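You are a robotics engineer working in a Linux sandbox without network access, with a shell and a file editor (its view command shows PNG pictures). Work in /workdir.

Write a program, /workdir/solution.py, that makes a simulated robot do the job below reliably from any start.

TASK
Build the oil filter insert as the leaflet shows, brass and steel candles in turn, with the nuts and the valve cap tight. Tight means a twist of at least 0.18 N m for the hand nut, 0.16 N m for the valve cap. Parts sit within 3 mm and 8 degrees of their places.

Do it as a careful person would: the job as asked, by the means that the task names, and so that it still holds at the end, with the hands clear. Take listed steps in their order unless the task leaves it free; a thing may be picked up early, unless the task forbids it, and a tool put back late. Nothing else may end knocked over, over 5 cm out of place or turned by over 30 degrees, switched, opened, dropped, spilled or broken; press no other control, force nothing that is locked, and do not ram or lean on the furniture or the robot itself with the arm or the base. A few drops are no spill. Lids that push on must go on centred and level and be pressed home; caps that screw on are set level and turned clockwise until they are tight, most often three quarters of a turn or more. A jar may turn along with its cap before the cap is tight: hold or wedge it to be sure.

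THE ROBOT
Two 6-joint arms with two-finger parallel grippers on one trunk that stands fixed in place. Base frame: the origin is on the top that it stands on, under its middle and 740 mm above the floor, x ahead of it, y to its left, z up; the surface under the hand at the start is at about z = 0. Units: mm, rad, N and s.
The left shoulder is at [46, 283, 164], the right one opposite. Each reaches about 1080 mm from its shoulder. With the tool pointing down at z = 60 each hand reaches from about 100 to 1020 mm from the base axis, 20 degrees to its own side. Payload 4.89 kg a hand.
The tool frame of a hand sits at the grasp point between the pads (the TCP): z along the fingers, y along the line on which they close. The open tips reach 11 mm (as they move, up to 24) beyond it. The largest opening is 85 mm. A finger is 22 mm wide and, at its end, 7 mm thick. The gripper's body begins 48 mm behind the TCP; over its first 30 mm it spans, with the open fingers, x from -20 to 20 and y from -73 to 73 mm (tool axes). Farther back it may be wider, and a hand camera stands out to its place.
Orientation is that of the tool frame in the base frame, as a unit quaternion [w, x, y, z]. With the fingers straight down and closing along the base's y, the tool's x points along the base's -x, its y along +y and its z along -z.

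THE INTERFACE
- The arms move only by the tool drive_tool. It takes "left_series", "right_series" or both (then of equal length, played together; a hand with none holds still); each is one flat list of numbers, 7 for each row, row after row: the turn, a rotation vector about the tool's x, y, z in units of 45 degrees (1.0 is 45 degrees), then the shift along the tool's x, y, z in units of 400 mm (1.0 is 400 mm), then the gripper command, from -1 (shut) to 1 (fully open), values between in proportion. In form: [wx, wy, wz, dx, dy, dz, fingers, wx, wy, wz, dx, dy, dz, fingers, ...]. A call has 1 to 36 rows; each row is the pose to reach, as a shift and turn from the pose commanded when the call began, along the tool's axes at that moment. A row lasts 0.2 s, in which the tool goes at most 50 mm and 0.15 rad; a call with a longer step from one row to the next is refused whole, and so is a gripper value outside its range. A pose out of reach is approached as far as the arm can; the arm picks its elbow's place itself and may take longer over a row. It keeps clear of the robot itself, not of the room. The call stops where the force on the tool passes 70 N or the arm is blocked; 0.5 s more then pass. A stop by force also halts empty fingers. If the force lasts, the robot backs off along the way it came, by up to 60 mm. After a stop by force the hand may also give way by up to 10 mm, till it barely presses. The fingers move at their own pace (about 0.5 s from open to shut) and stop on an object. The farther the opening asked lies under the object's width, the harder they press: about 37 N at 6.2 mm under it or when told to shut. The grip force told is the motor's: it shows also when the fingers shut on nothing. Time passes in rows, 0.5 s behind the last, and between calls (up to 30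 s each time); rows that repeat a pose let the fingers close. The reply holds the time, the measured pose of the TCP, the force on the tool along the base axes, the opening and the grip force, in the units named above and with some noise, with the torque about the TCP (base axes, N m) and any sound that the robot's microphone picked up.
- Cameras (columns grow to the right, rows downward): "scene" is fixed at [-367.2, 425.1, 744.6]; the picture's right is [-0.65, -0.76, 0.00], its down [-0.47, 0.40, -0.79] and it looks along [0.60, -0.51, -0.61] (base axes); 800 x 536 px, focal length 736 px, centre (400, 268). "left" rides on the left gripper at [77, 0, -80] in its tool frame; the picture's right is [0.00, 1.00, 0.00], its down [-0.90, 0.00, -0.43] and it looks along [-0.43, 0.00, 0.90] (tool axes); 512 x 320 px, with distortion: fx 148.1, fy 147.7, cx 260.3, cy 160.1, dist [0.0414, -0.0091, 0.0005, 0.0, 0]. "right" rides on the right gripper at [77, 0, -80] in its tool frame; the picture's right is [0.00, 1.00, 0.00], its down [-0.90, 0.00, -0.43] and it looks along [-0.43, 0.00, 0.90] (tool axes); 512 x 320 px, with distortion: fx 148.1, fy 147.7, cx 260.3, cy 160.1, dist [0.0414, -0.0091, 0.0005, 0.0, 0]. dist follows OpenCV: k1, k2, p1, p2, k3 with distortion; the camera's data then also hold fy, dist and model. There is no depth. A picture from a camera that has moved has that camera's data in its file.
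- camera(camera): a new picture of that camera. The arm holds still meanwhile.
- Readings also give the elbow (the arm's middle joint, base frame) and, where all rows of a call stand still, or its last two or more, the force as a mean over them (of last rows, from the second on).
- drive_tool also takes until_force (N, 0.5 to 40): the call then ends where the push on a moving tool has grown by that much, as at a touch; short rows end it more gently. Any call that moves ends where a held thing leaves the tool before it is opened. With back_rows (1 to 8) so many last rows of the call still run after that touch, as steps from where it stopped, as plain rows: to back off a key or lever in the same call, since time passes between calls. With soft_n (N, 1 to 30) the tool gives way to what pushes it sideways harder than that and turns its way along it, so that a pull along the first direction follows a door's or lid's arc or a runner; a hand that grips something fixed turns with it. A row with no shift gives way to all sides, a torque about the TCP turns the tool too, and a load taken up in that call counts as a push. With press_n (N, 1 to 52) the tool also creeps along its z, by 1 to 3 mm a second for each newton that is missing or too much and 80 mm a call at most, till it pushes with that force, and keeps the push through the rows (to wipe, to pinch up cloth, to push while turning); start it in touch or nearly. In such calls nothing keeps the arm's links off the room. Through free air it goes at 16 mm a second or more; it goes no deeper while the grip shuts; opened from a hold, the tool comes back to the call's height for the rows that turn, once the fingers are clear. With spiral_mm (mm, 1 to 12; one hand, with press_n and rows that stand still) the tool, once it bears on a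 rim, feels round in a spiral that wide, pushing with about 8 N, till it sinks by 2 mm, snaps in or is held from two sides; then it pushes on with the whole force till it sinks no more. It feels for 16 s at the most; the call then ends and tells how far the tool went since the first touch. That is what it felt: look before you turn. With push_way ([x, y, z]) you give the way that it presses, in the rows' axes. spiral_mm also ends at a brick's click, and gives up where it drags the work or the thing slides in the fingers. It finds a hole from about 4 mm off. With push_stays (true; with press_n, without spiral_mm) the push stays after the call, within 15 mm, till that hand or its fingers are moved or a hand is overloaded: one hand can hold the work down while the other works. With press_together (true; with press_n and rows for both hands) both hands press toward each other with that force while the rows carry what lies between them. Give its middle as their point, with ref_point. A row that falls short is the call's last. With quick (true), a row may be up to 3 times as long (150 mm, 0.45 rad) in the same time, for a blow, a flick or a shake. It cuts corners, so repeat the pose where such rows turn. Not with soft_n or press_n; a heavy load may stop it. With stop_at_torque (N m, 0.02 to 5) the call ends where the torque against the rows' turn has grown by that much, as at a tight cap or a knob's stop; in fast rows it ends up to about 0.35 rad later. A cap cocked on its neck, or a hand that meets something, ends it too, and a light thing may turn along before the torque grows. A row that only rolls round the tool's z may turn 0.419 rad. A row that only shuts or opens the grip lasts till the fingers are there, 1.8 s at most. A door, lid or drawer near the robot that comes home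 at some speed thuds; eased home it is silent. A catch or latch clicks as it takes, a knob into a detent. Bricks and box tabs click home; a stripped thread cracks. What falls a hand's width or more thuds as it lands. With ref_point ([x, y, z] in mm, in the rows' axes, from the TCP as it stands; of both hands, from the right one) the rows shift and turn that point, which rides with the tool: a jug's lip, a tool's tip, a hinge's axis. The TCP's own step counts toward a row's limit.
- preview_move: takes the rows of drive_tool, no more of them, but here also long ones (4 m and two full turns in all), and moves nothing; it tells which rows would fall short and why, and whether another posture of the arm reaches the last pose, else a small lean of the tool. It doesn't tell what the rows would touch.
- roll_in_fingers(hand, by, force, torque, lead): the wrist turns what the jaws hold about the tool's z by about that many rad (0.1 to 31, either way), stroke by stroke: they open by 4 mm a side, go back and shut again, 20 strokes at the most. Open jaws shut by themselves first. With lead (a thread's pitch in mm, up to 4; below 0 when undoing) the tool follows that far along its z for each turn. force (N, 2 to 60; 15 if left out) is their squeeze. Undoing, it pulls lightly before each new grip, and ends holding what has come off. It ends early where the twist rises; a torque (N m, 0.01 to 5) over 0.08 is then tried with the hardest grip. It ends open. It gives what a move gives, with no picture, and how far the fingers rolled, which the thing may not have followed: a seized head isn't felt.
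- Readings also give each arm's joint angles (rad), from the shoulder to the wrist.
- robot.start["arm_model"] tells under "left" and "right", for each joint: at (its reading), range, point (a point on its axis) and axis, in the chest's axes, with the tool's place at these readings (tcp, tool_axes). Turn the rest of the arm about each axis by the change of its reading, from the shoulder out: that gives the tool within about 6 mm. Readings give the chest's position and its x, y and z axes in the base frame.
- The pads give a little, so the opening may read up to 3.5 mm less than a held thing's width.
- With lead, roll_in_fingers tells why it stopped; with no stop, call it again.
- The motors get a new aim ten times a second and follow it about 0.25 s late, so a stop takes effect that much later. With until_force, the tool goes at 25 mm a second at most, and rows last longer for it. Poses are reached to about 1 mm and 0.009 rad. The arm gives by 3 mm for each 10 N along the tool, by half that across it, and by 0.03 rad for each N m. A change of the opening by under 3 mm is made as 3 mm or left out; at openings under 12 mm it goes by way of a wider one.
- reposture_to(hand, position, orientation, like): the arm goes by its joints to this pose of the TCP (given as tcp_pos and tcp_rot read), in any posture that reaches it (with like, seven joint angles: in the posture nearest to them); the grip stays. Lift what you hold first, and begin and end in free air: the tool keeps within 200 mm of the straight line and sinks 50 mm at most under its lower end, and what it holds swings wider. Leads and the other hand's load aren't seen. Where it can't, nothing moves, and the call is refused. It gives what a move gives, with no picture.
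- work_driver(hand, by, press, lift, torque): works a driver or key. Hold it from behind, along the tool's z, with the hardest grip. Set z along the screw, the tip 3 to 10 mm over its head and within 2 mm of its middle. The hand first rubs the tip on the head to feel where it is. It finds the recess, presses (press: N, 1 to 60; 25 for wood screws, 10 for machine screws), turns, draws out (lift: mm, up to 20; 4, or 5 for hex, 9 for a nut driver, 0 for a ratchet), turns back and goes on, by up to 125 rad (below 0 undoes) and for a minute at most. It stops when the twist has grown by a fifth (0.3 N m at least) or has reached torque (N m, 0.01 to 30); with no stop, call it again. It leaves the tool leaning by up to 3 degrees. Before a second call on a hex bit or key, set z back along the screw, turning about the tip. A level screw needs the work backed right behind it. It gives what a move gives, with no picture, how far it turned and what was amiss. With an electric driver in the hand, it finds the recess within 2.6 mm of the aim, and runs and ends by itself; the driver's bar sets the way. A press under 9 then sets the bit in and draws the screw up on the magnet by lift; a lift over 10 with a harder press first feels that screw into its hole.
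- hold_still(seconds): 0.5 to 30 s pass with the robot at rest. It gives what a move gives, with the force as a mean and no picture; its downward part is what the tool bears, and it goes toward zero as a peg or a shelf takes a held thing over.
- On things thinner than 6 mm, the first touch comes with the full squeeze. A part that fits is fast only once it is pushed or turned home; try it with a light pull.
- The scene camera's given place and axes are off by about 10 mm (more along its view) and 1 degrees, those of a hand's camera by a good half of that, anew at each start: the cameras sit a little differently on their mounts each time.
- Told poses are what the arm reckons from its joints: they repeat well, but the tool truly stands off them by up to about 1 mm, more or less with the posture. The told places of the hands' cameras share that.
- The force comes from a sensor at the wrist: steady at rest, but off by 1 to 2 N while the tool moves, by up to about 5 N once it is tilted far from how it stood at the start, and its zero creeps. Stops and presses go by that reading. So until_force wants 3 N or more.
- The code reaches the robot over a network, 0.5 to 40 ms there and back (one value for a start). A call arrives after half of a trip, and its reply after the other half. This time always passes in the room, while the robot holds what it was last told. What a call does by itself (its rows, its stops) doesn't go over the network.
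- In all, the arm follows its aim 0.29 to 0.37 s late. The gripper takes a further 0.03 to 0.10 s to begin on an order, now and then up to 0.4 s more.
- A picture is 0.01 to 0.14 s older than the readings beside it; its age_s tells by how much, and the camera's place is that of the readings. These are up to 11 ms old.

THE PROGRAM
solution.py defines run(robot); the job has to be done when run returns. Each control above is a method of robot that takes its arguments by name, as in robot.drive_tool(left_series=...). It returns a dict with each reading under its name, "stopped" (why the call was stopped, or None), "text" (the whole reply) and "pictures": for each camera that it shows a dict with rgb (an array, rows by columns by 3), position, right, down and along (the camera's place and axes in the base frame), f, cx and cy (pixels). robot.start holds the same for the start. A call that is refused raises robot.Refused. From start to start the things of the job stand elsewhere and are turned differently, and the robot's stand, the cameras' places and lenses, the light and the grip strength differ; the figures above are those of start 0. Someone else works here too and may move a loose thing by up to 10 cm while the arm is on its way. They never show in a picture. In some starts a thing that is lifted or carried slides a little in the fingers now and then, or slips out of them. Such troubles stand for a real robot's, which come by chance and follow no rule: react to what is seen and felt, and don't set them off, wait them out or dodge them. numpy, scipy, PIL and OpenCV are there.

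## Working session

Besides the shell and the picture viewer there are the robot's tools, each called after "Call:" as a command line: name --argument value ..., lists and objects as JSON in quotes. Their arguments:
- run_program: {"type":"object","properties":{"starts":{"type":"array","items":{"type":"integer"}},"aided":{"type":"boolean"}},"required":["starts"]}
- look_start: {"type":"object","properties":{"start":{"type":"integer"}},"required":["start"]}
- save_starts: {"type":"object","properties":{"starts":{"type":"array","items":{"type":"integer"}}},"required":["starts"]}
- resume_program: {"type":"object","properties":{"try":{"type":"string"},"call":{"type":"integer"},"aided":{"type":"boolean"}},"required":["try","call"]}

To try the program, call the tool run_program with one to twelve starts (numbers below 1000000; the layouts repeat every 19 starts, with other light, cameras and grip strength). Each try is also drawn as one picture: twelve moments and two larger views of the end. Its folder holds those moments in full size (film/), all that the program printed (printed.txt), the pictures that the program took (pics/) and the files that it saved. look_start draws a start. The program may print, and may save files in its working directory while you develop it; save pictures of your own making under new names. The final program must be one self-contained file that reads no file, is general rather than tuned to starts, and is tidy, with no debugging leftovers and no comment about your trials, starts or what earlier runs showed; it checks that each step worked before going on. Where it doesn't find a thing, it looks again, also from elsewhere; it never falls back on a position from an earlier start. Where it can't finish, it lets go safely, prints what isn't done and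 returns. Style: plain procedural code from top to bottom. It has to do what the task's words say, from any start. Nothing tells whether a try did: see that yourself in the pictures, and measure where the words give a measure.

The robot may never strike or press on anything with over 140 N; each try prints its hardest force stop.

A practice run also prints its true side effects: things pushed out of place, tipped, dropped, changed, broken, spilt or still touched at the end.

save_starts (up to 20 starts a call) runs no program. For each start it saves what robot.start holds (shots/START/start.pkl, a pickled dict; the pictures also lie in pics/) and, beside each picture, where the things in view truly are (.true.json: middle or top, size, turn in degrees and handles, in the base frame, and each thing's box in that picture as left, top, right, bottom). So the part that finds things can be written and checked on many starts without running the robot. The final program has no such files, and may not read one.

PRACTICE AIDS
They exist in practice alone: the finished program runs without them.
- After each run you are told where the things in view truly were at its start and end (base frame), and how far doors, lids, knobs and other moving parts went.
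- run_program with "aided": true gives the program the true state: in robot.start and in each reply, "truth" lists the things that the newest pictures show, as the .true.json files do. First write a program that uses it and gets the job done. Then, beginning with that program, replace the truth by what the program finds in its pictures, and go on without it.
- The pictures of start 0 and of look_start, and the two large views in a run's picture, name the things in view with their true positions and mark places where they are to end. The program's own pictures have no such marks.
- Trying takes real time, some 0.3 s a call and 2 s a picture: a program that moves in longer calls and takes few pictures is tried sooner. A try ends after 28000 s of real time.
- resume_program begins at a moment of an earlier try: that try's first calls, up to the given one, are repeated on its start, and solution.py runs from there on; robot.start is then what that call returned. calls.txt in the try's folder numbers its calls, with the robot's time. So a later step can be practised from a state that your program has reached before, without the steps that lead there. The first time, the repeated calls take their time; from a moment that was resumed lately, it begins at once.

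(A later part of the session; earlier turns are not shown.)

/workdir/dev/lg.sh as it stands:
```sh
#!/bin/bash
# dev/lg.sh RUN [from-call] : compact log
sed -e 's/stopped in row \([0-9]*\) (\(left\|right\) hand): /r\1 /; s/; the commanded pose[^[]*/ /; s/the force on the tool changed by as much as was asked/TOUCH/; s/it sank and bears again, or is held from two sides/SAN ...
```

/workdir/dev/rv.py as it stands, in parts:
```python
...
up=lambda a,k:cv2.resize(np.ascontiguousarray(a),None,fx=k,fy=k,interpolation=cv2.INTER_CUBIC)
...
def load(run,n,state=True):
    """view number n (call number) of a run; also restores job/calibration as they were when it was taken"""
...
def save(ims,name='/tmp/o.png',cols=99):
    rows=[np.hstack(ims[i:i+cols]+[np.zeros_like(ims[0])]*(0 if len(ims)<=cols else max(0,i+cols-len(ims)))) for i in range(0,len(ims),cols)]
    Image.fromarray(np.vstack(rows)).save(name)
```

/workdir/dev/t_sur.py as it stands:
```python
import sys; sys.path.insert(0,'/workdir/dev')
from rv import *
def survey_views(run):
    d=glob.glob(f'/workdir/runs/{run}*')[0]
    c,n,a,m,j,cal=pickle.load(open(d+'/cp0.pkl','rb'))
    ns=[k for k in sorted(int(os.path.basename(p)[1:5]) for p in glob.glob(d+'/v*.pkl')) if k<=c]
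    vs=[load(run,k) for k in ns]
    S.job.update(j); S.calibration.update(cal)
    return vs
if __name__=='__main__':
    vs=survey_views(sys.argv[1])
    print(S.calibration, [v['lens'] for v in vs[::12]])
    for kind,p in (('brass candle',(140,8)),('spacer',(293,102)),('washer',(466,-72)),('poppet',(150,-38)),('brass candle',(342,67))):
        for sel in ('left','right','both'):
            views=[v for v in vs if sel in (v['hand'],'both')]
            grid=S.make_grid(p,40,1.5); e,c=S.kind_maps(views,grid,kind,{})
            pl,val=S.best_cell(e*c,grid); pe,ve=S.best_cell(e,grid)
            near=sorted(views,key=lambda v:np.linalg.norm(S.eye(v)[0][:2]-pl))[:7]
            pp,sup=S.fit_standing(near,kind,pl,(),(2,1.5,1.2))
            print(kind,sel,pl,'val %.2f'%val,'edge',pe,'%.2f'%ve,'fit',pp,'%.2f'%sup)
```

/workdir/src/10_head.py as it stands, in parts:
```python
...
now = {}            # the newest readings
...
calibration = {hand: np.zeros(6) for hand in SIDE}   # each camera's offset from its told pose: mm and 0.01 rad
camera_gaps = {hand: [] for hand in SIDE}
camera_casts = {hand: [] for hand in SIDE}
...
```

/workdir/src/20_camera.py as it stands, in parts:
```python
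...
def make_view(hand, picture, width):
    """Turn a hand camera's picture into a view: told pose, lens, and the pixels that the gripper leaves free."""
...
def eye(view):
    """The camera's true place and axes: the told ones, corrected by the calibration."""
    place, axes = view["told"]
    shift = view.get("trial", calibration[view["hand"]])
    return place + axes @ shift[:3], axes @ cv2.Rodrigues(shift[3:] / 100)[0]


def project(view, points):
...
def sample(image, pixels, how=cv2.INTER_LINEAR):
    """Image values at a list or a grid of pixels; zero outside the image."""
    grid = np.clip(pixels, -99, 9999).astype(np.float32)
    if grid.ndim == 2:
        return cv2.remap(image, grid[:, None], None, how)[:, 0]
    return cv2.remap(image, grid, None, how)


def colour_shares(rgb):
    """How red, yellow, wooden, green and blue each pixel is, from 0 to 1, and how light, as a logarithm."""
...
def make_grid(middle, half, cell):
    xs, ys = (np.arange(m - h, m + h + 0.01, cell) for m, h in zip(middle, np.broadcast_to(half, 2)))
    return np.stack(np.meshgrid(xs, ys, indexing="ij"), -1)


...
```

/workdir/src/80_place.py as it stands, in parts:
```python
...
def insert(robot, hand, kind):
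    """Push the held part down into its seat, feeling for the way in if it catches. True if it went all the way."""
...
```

```bash
cd /workdir && W=260 dev/lg.sh 021_start32 278 302; W=200 dev/lg.sh 021_start20 335 362;  W=200 dev/lg.sh 021_start20 598 612; ls runs/021_start32/film
```

```text
[278] first [351.78 26.78 110.89] [-0.2, -0.3, 0.0]
[279] stop left [ 352.01 26.27 99.54 -167.71 0.09 -0.08] [351.3 26.3 102.8] r24 TOUCH [-0.3, 0.0, 1.0]
[279] second [351.32 26.75 23.49] [-0.3, 0.0, 1.0]
[283] seated spacer [ 0.38 -0.52 -0.14] 0.84
[283] filter [-0.08 -0.05 -0.74] 0.67
[283] == checkpoint cp10.pkl clock 409.20 real 422
[292] grasp plate [ 194.57 -216.81] right 3 0 41.00 score 9.99 refused 7
[293] EXTRA {'the right forearm leant on something, up to 133 N': '', 'hardest press of base, trunk or arm so far': '97 N', 'stops so far': 1}
[293] stop right [ 194.57 -216.81 175. 3.41 0. 0. ] [ 246.4 -218.2 203.9] r12 the arm was blocked (forearm on something outside) [0.4, 0.5, -0.3]
[293] PICK FAILED False 41.20
[294] EXTRA {'hardest press of base, trunk or arm so far': '97 N', 'stops so far': 1}
[296] EXTRA {'the right forearm leant on something, up to 55 N': '', 'hardest press of base, trunk or arm so far': '97 N', 'stops so far': 2}
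[296] stop right [ 214.6 -186.55 205. -106.87 0. 0. ] [ 226.2 -197. 203.7] r12 the arm was blocked (forearm on something outside) [0.7, 0.5, -0.4]
[298] EXTRA {'the right forearm leant on something, up to 20 N': '', 'hardest press of base, trunk or arm so far': '97 N', 'stops so far': 2}
[301] EXTRA {'hardest press of base, trunk or arm so far': '97 N', 'stops so far': 2}
[335] grasp plate [ 287.11 -375.67] left -105 0 41.00 score 11.33 refused 0
[337] seen [-1. 0.16] 0.98
[339] seen [0.33 0.09] 0.95
[341] shut 29.10 26.80 [-0.57 -0. 31.7 ]
[343] place plate None -106 gap 16.70
[344] EXTRA {'the right upper arm leant on something, up to 14 N': ''}
[345] held plate [ 0.13 0.45 0.83 0.01 -0.52 -1.09] 0.14 other [ 0.23 -0.04 -0.12 -0.8 -9.53 0.7 ] 0.21
[345] filter [-0.19 -0.14 -0.66] 0.69
[347] off [ 314.74 -125.28 131.27]
[348] stop left [ 314.06 -124.55 143.26 -107.77 0.47 0.32] [ 314.6 -125.1 160.9] r7 TOUCH [0.1, -0.4, -1.7]
[348] first [ 314.74 -125.38 128.37] [0.1, -0.4, -1.7]
[349] EXTRA {'the left tool went since the first touch': [-1.6, -4.1, -4.7]}
[349] SPIRAL None [ 312.8 -129.18 123.67] [3.1, -1.2, 5.1] 463.10
[350] stop left [ 312.6 -128.7 130.53 -108.55 0.29 0.21] [ 311.8 -127.9 156.3] r3 TOUCH [1.0, -0.8, -1.3]
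[350] second [ 312. -128.38 123.77] [1.0, -0.8, -1.3]
[350] PLACE FAILED 28.80 [ 311.8 -127.9 156.3]
[355] stop left [ 399.8 200.36 29.53 -103.73 0.47 0.32] [399.5 200.4 36.8] r16 TOUCH [0.5, -0.4, -3.0]
[355] set down plate [400. 200.] [399.8 199.98 4.27]
[359] grasp plate [399.8 199.98] left -94 0 41.00 score 14.40 refused 0
[361] seen [-1.73 -4.37] 1.00
[598] filter [-0.42 -0.26 -0.01] 0.79
[601] roll 1.70 twist -0.63 [ 370.6 -128.4 137. ] [-0.6, 0.2, 0.2] -0.06 25.10 26.60 r10 the torque grew by the amount asked 
[604] == checkpoint cp17.pkl clock 884.10 real 1495
[606] grasp poppet [614.44 79.07] left -90 0 28.00 score 2.32 refused 0
[608] seen [-0.51 -0.28] 0.89
[609] EXTRA {'stops so far': '1, the hardest at 70 N'}
[609] stop left [613.93 78.79 50. -89.8 0. 0. ] [613.7 79.2 152.6] r3 the force on the tool passed its limit at 70 N (the readings are from after the stop) [-3.4, 1.0, -0.9]
[609] PICK FAILED False 40.00
[610] EXTRA {'stops so far': '1, the hardest at 70 N'}
[611] EXTRA {'stops so far': '1, the hardest at 70 N'}
[612] EXTRA {'stops so far': '1, the hardest at 70 N'}
00_0s.png
01_26s.png
02_56s.png
03_83s.png
04_124s.png
05_157s.png
06_199s.png
07_247s.png
08_311s.png
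09_388s.png
10_482s.png
11_566s.png
```

View /workdir/runs/021_start32/film.png

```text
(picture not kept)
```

```bash
cd /workdir && cat > /tmp/a.py <<'E'
import sys; sys.path.insert(0,'/workdir/dev')
from t_sur import *
ims=[]
for run in ('021_start32','021_start20','019_start21','021_start29'):
    V=survey_views(run); g=S.make_grid((300,0),(600,900),4); acc=[];
    tot=np.zeros(g.shape[:2]+(3,));W=np.zeros(g.shape[:2])
    for v in V:
        P=np.dstack([g,np.zeros(g.shape[:2])]); px=S.project(v,P); pl,ax=S.eye(v); q=(P-pl)@ax
        w=(S.sample(v['free'],px)>.99)*(np.hypot(q[...,0],q[...,1])<1.9*q[...,2])/np.linalg.norm(P-pl,axis=2)**6
        tot+=S.sample(v['rgb'],px)*w[...,None]; W+=w
    im=(255*(tot/(W[...,None]+1e-30)/255)**.7).astype(np.uint8)[::-1,::-1]; im=up(im,2)
    for x in range(-200,901,100): cv2.line(im,(0,(900-x)//2),(12,(900-x)//2),(255,255,0)); cv2.putText(im,str(x),(14,(900-x)//2+4),0,.35,(255,255,0))
    for y in range(-800,801,100): cv2.line(im,((900-y)//2,0),((900-y)//2,600),(90,90,0)); cv2.putText(im,str(y),((900-y)//2-12,595),0,.35,(255,255,0))
    ims.append(im)
save(ims,cols=2)
E
python /tmp/a.py; python - <<'E'
import pickle,numpy as np
s=pickle.load(open('/workdir/shots/13/start.pkl','rb'))
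print(s['arm_model']['right'])
E
```

```text
{'at': [0.747, 0.17366, 0.0, 1.45403, 1.62857, 1.57062, 0.74752], 'range': [[-2.96706, 2.96706], [-1.65806, 1.95477], [0.0, 0.0], [0.03491, 2.86234], [-1.15192, 4.76475], [-2.96706, 2.96706], [-3.05433, 3.05433]], 'point': [[60.0, -420.0, 0.0], [-33.8, -318.8, 0.0], [-33.8, -318.8, 0.0], [109.1, -365.0, 418.6], [396.2, -99.1, 396.4], [309.9, -5.9, 396.4], [383.4, 62.1, 296.5]], 'axis': [[0.0, 0.0, 1.0], [-0.6795, 0.7337, 0.0], [0.0, 0.0, 0.0], [-0.6795, 0.7337, 0.0], [0.6795, -0.7337, 0.0], [-0.7337, -0.6795, -0.0009], [0.0005, 0.0008, -1.0]], 'slides': [False, False, False, False, False, False, False], 'tcp': [383.4, 62.3, 154.4], 'tool_axes': [[-1.0, 0.0004, -0.0005], [0.0004, 1.0, 0.0008], [0.0005, 0.0008, -1.0]]}
```

View /tmp/o.png

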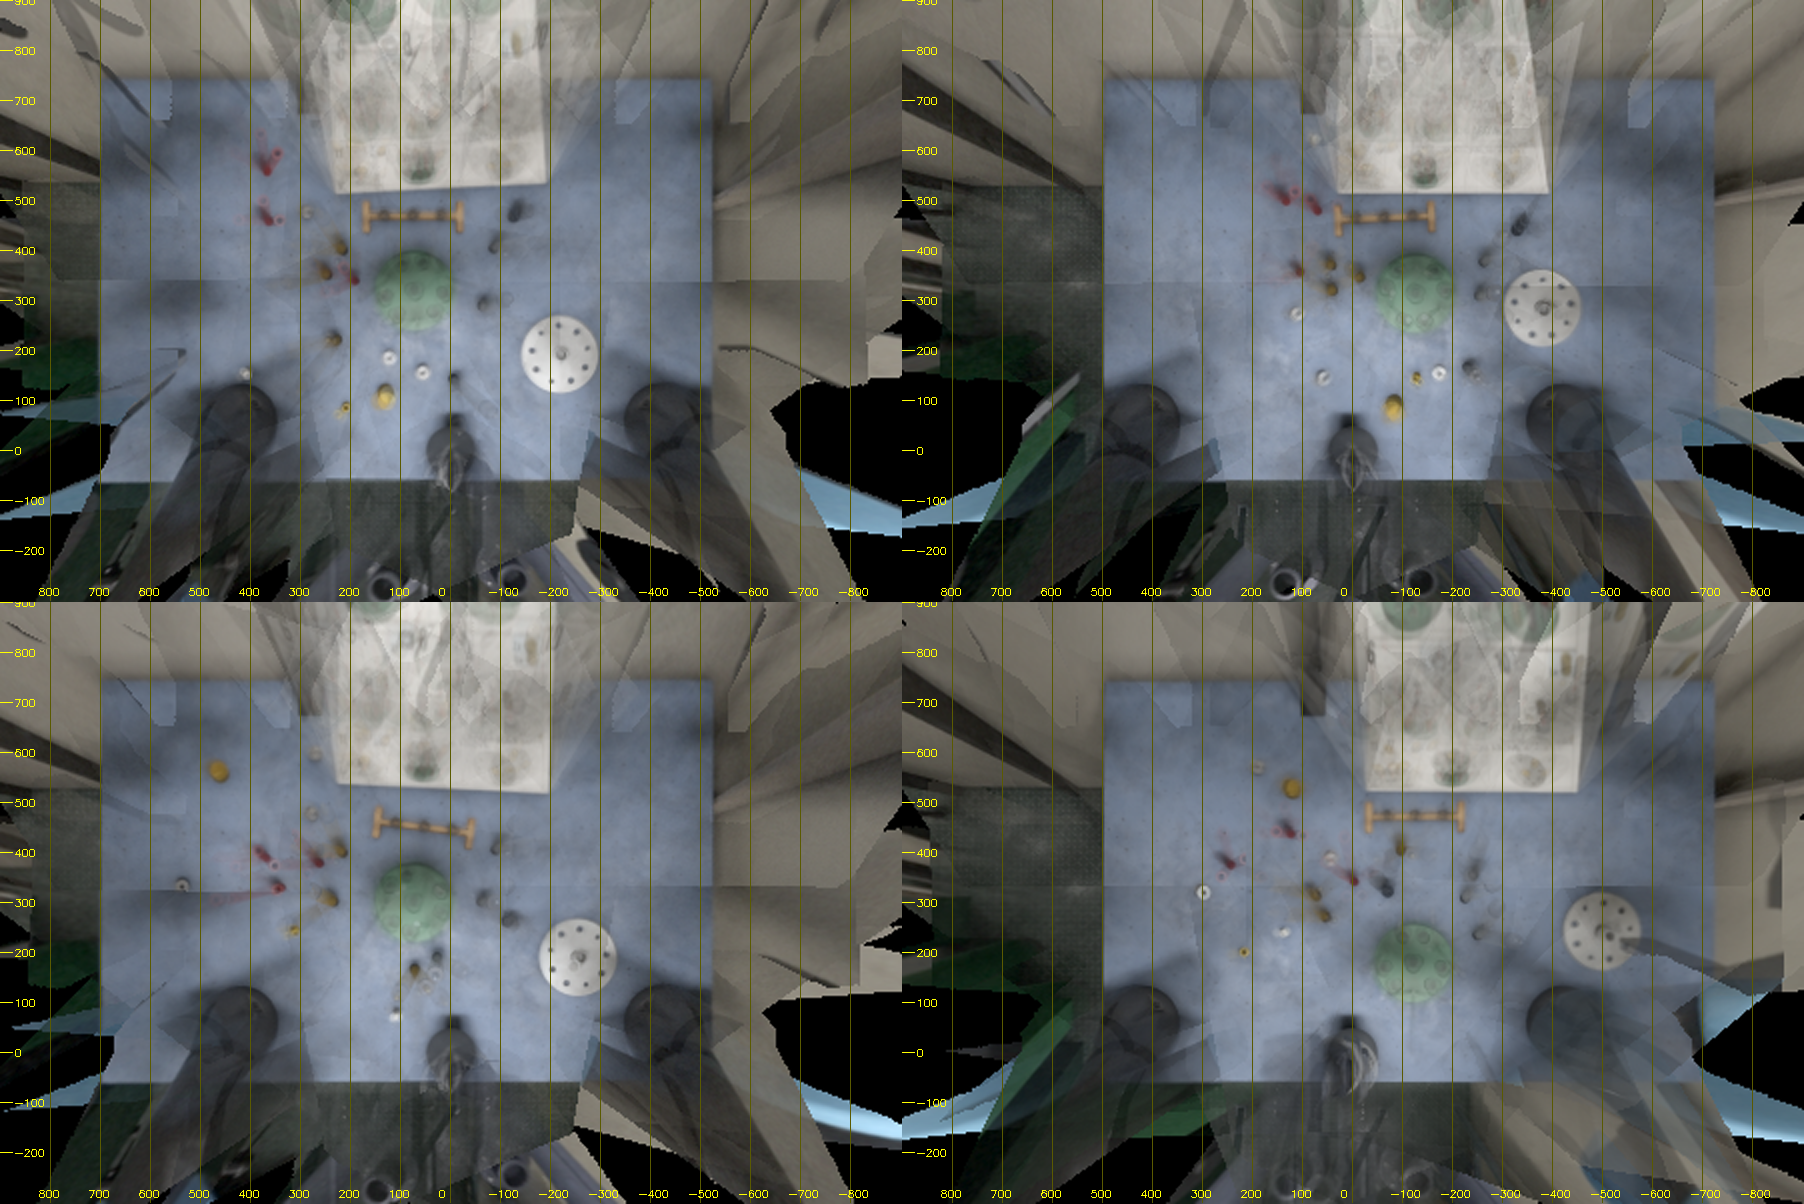

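```bash
cd /workdir && cat > /tmp/a.py <<'E'
import sys; sys.path.insert(0,'/workdir/dev')
from t_sur import *
for s in range(19):
    st=pickle.load(open(f'/workdir/shots/{s}/start.pkl','rb')); out=[]
    for h,side in (('left',1),('right',-1)):
        S.camera_casts[h].clear(); S.camera_gaps[h].clear(); S.now.update(st); S.calibration[h]=np.zeros(6)
        v=S.make_view(h,st['pictures'][h],85)
        ys=np.arange(0,1000,4.)*side; b=[]
        for x in (430,460,490,520):
            px=S.project(v,np.c_[np.full(len(ys),x),ys,0*ys]); c=S.colour_shares(S.sample(v['rgb'],px))['blue']>.5
            b.append(ys[np.nonzero(c)[0].max()] if c.any() else np.nan)
        out.append(np.nanmedian(b))
    print(s,out,'scene',np.round(st['pictures']['scene']['position']),'tcp',st['left_tcp_pos'],st['right_tcp_pos'])
E
python /tmp/a.py 2>&1 | sed 's/np.float64//g'; python - <<'E'
from PIL import Image
import glob,numpy as np
ims=[Image.open(glob.glob(f'/workdir/shots/{s}/pics/*scene.png')[0]) for s in (2,13)]+[Image.open('/workdir/runs/021_start32/film/10_482s.png').resize((800,536)),Image.open(glob.glob('/workdir/shots/13/pics/*right.png')[0]).resize((800,536))]
W=Image.new('RGB',(1600,1072))
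for k,i in enumerate(ims): W.paste(Image.fromarray((255*(np.array(i.convert('RGB'))/255)**.6).astype(np.uint8)),(800*(k%2),536*(k//2)))
W.save('/tmp/o.png')
E
```

```text
0 [(498.0), (-720.0)] scene [-367.  425.  745.] tcp [506.6, 239.7, 343.0] [523.4, -202.8, 318.4]
1 [(492.0), (-716.0)] scene [  84. -143. 1056.] tcp [535.1, 167.7, 270.4] [532.3, -360.6, 290.2]
2 [(700.0), (-514.0)] scene [  72. -117. 1106.] tcp [438.5, 664.3, 308.3] [475.0, 12.7, 286.4]
3 [(492.0), (-716.0)] scene [  77.   47. 1035.] tcp [550.7, 276.1, 301.7] [657.5, -293.2, 282.8]
4 [(496.0), (-708.0)] scene [ -68.  -71. 1107.] tcp [612.6, 346.9, 279.4] [566.0, -239.9, 296.9]
5 [(546.0), (-566.0)] scene [-284.  810. 1516.] tcp [483.3, 356.1, 346.1] [557.8, -61.1, 254.8]
6 [(498.0), (-700.0)] scene [  27.   76. 1081.] tcp [544.8, 343.1, 332.8] [549.9, -113.8, 337.3]
7 [(592.0), (-636.0)] scene [ 70. 464. 887.] tcp [485.2, 359.3, 269.1] [553.9, -88.5, 326.0]
8 [(496.0), (-700.0)] scene [  69. -145. 1163.] tcp [487.7, 349.1, 310.2] [550.9, -107.1, 315.6]
9 [(596.0), (-618.0)] scene [ -88.  -15. 1059.] tcp [509.9, 531.7, 323.5] [474.6, 9.8, 329.6]
10 [(496.0), (-724.0)] scene [  -6.  -49. 1109.] tcp [582.7, 266.6, 285.5] [521.8, -206.4, 261.0]
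11 [(552.0), (-634.0)] scene [  48.  198. 1091.] tcp [536.8, 402.0, 333.1] [619.4, -158.6, 261.9]
12 [(496.0), (-732.0)] scene [ -24.   60. 1083.] tcp [631.5, 364.5, 294.4] [545.0, -132.8, 314.1]
13 [(700.0), (-492.0)] scene [ -91.  105. 1081.] tcp [439.4, 516.1, 346.0] [383.4, 62.2, 318.4]
14 [(484.0), (-716.0)] scene [ 29. 688. 479.] tcp [548.0, 120.2, 343.3] [595.8, -335.2, 345.3]
15 [(500.0), (-704.0)] scene [ 48. 871. 416.] tcp [656.8, 410.5, 280.9] [533.6, -172.8, 280.4]
16 [(548.0), (-594.0)] scene [ -53.   69. 1160.] tcp [532.3, 528.3, 349.2] [558.7, -51.1, 280.0]
17 [(504.0), (-724.0)] scene [  81.  -99. 1114.] tcp [611.2, 312.4, 248.2] [528.7, -187.7, 351.4]
18 [(500.0), (-646.0)] scene [  45.  141. 1082.] tcp [467.4, 402.5, 307.2] [555.2, -76.9, 295.9]
```

View /tmp/o.png

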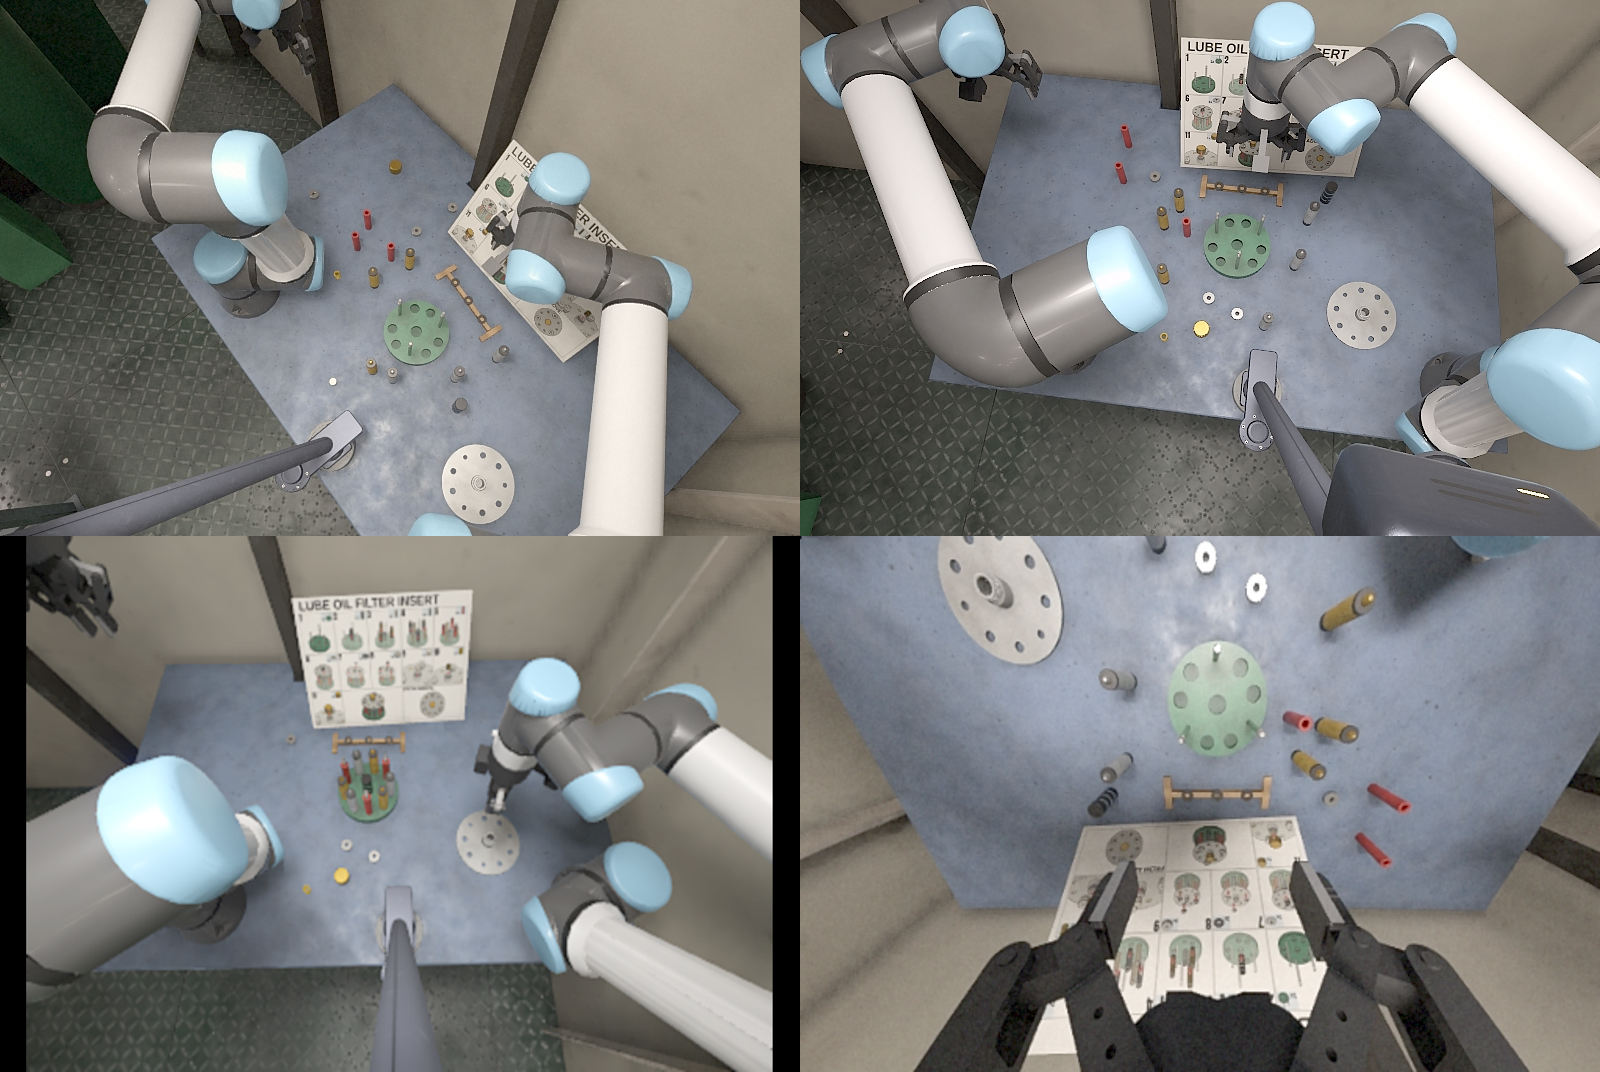

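```bash
cd /workdir && W=200 dev/lg.sh 021_start20 612 700 | grep -v "stops so far': '" | head -20; cat > /tmp/a.py <<'E'
import sys; sys.path.insert(0,'/workdir/dev')
from rv import *
v=load('021_start20',608); print(v['width'],v['tool'][0])
g=lambda a:(255*(a/255.)**.6).astype(np.uint8)
f=sorted(glob.glob('/workdir/runs/021_start20/film/*.png')); print(f)
j=pickle.load(open('/workdir/runs/021_start20/cp17.pkl','rb'))[4]
c,cell,a,b=j['room']; m=np.dstack([a<0,b<0,0*a]).astype(np.uint8)[::-1,::-1]*255
m=cv2.resize(m,(1024,382),interpolation=0); M=np.zeros((640,1024,3),np.uint8); M[:382]=m
print(c,a.shape,[(x,y,b[int((x-c[0])/4),int((y-c[1])/4)].round()) for x in (640,660,680) for y in (79,)])
save([up(g(v['raw']),2),cv2.resize(g(np.array(Image.open(f[-2]).convert('RGB'))),(1024,640)),M,cv2.resize(g(np.array(Image.open(f[-1]).convert('RGB'))),(1024,640))],cols=2)
E
python /tmp/a.py
```

```text
[624] found poppet 613,78 0.93; missing {}
[627] grasp poppet [613.79 78.97] right -88 0 28.00 score 0.19 refused 1
[629] seen [ 0.98 -1.02] 0.88
[631] seen [ 0.24 -0.14] 0.82
[632] stop right [615.01 77.82 33.11 -88.26 0. 0. ] [614.3 77.7 48.3] r4 TOUCH [-1.9, 0.9, 0.3]
[632] PICK FAILED False 28.50
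[647] found poppet 614,78 0.87; missing {}
[650] grasp poppet [614.9 78.35] left -90 0 28.00 score 2.30 refused 0
[652] seen [-1.19 0.42] 0.91
[653] stop left [613.72 78.76 50. -89.84 0. 0. ] [614.4 78.3 145.1] r3 the force on the tool passed its limit at 70 N (the readings are from after the stop) [-0.4, -0.4, 0.3]
[653] PICK FAILED False 27.30
[668] found poppet 613,78 0.90; missing {}
[671] grasp poppet [613.66 78.94] right -88 0 28.00 score 0.20 refused 1
[673] seen [ 1.03 -0.71] 0.92
[675] seen [ 0.03 -0.09] 0.73
[676] stop right [614.72 78.14 33.11 -88.26 0. 0. ] [614.9 78.9 49.1] r3 TOUCH [-2.0, 0.7, 1.2]
[676] PICK FAILED False 28.50
[691] found poppet 614,78 0.92; missing {}
[694] grasp poppet [614.77 78.26] left -90 0 28.00 score 2.30 refused 0
[696] seen [-0.97 0.57] 0.91
29.4 [613.75  79.9  172.49]
['/workdir/runs/021_start20/film/00_0s.png', '/workdir/runs/021_start20/film/01_39s.png', '/workdir/runs/021_start20/film/02_80s.png', '/workdir/runs/021_start20/film/03_139s.png', '/workdir/runs/021_start20/film/04_197s.png', '/workdir/runs/021_start20/film/05_279s.png', '/workdir/runs/021_start20/film/06_346s.png', '/workdir/runs/021_start20/film/07_489s.png', '/workdir/runs/021_start20/film/08_675s.png', '/workdir/runs/021_start20/film/09_834s.png', '/workdir/runs/021_start20/film/10_976s.png', '/workdir/runs/021_start20/film/11_1096s.png']
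[ 300. -700.] (131, 351) [(640, 79, np.float64(40.0)), (660, 79, np.float64(20.0)), (680, 79, np.float64(-4.0))]
```

View /tmp/o.png

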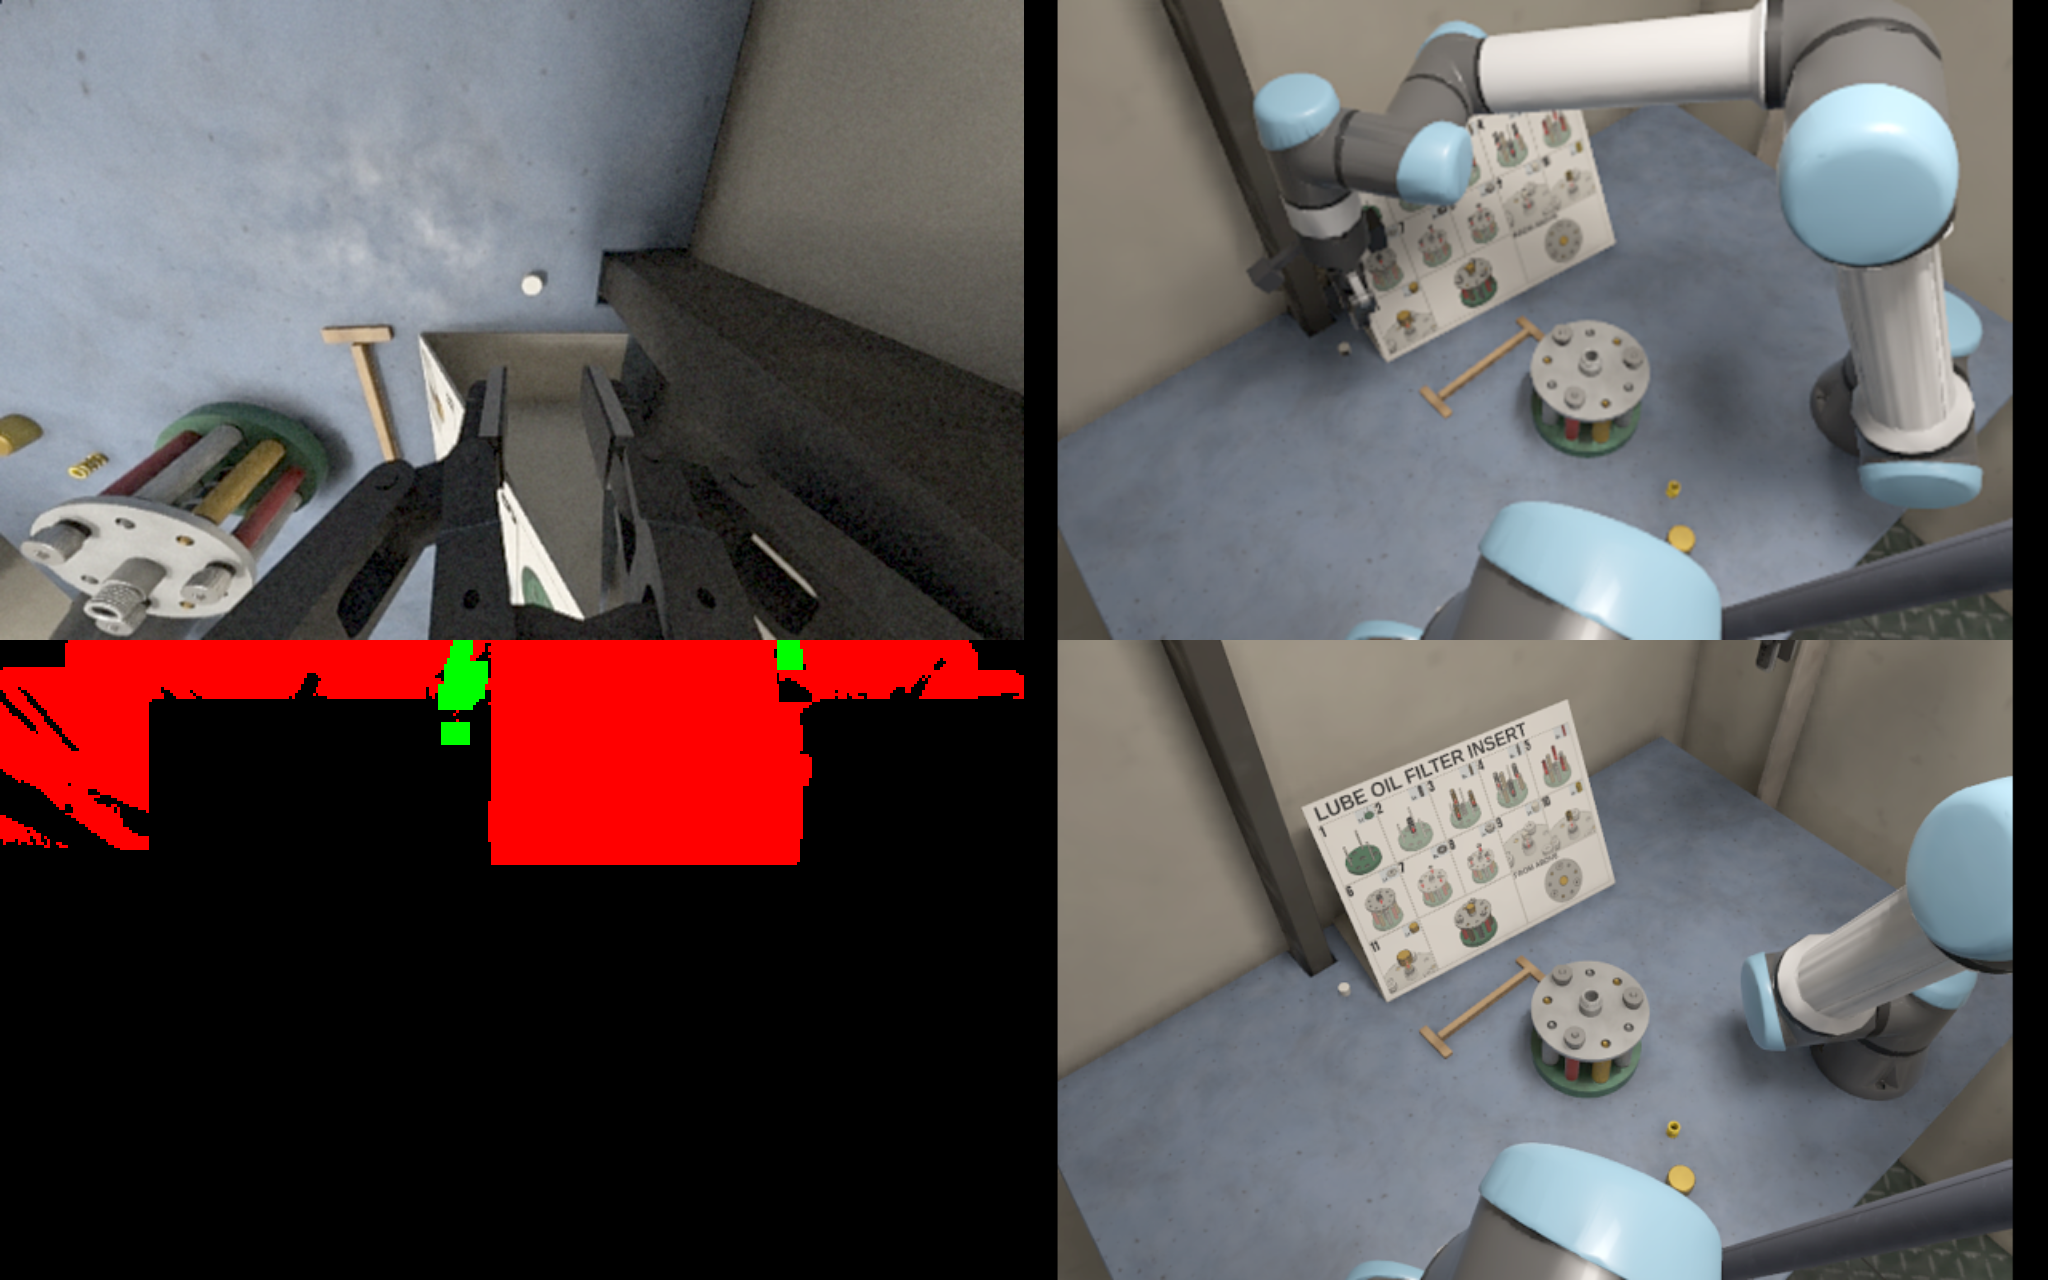

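```bash
cd /workdir && W=170 dev/lg.sh 021_start29 452 474 | head -30; echo; W=170 dev/lg.sh 021_start28 372 396; echo;  W=170 dev/lg.sh 021_start25 478 484; W=170 dev/lg.sh 021_start25 585 591; W=170 dev/lg.sh 021_start30 402 408; W=170 dev/lg.sh 021_start27 196 207
```

```text
[452] roll -0.29 twist -0.71 [ 119.8 -119.5 138.3] [-0.5, -0.3, 0.1] 0.00 36.30 0.10 None
[454] roll 1.70 twist -0.27 [ 120.3 -118.5 138.7] [0.6, -0.6, 0.1] -0.12 25.10 26.60 r10 the torque grew by the amount asked 
[458] seated nut [-1.49 -0.92 -0.01] 0.70
[458] filter [-1.17 -0.01 0.48] 0.80
[458] == checkpoint cp16.pkl clock 694.10 real 1041
[459] grasp nut [565.91 189.41] left -81 0 38.00 score 14.36 refused 0
[461] seen [-0.49 0.12] 0.92
[463] seen [-0.33 -0.22] 0.65
[465] shut 26.00 26.60 [-0.33 0. 27.3 ]
[467] place nut 240 87 gap 13.30
[469] held nut [-0.17 -0.08 -0.15 -0. 0.27 0. ] 0.56 other [-0.16 0.01 -0.14 -0. 2.52 0. ] 0.59
[469] filter [-0.84 0.69 -0.01] 0.71
[470] off [ 207.94 -167.91 130.85]
[471] first [ 207.44 -168.61 118.05] [-0.7, 0.5, 5.0]
[472] roll 5.52 twist -2.62 [ 207.3 -169.1 145.2] [-0.9, 0.6, 5.1] 0.00 26.00 26.70 None
[474] CRASH Traceback (most recent call last):

[372] seated washer [-0.07 -0.25 -0.03] 0.79
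[372] filter [-0.29 -0.39 0.5 ] 0.72
[372] == checkpoint cp14.pkl clock 495.50 real 577
[373] grasp nut [238.86 141.74] left -174 0 38.00 score 14.03 refused 0
[375] seen [-0.16 0.15] 0.88
[377] seen [-0.17 0.11] 0.87
[379] shut 25.20 42.60 [ 0.37 -0. 26.8 ]
[390] NO PLACING
[390] PLACE FAILED 25.20 [238.1 141.6 46.6]
[395] stop left [ 339.58 139.92 23.8 -175.37 0.12 0.11] [339.8 140.4 26.7] r18 TOUCH [0.9, 0.7, -0.1]
[395] set down nut [340. 140.] [340.22 140.54 -0.1 ]

[479] grasp nut [180.06 40.29] left -163 0 38.00 score 14.20 refused 0
[481] seen [ 0.28 -0.18] 0.86
[483] seen [-1.17 0.78] 0.14
[483] PICK FAILED False 38.40
[585] stop left [ 281.3 -145.2 180. -5.84 -0.01 0.11] [ 281. -145.2 174. ] None [0.5, 1.1, -0.8]
[587] seated poppet [0. 0. 0.] 0.00
[587] filter [ 0.05 -0.09 0.33] 0.76
[587] == checkpoint cp18.pkl clock 821.60 real 1322
[588] grasp spring [340.77 220.69] left -73 0 28.00 score 13.69 refused 0
[590] seen [-0.35 1.52] 0.32
[590] PICK FAILED False 28.40
[403] grasp nut [270.71 296.96] left 3 15 38.00 score 11.98 refused 0
[405] seen [-1.72 -1.01] 0.90
[407] seen [ 1.56 -2.08] 0.11
[407] PICK FAILED False 38.40
[199] grasp steel candle [ 240.11 -258.98] right 28 0 34.00 score 10.60 refused 5
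[201] seen [ 0.31 -0.13] 0.88
[203] seen [-0.21 -0.05] 0.88
[205] shut 21.80 21.70 [ 0.19 -0. 93.9 ]
[206] stop right [ 240.21 -259.15 113.35 28.4 0. 0. ] [ 240.3 -259.1 113.5] r3 the held thing left the tool [-0.4, 0.2, -0.4]
[206] PICK FAILED True 0.00
```

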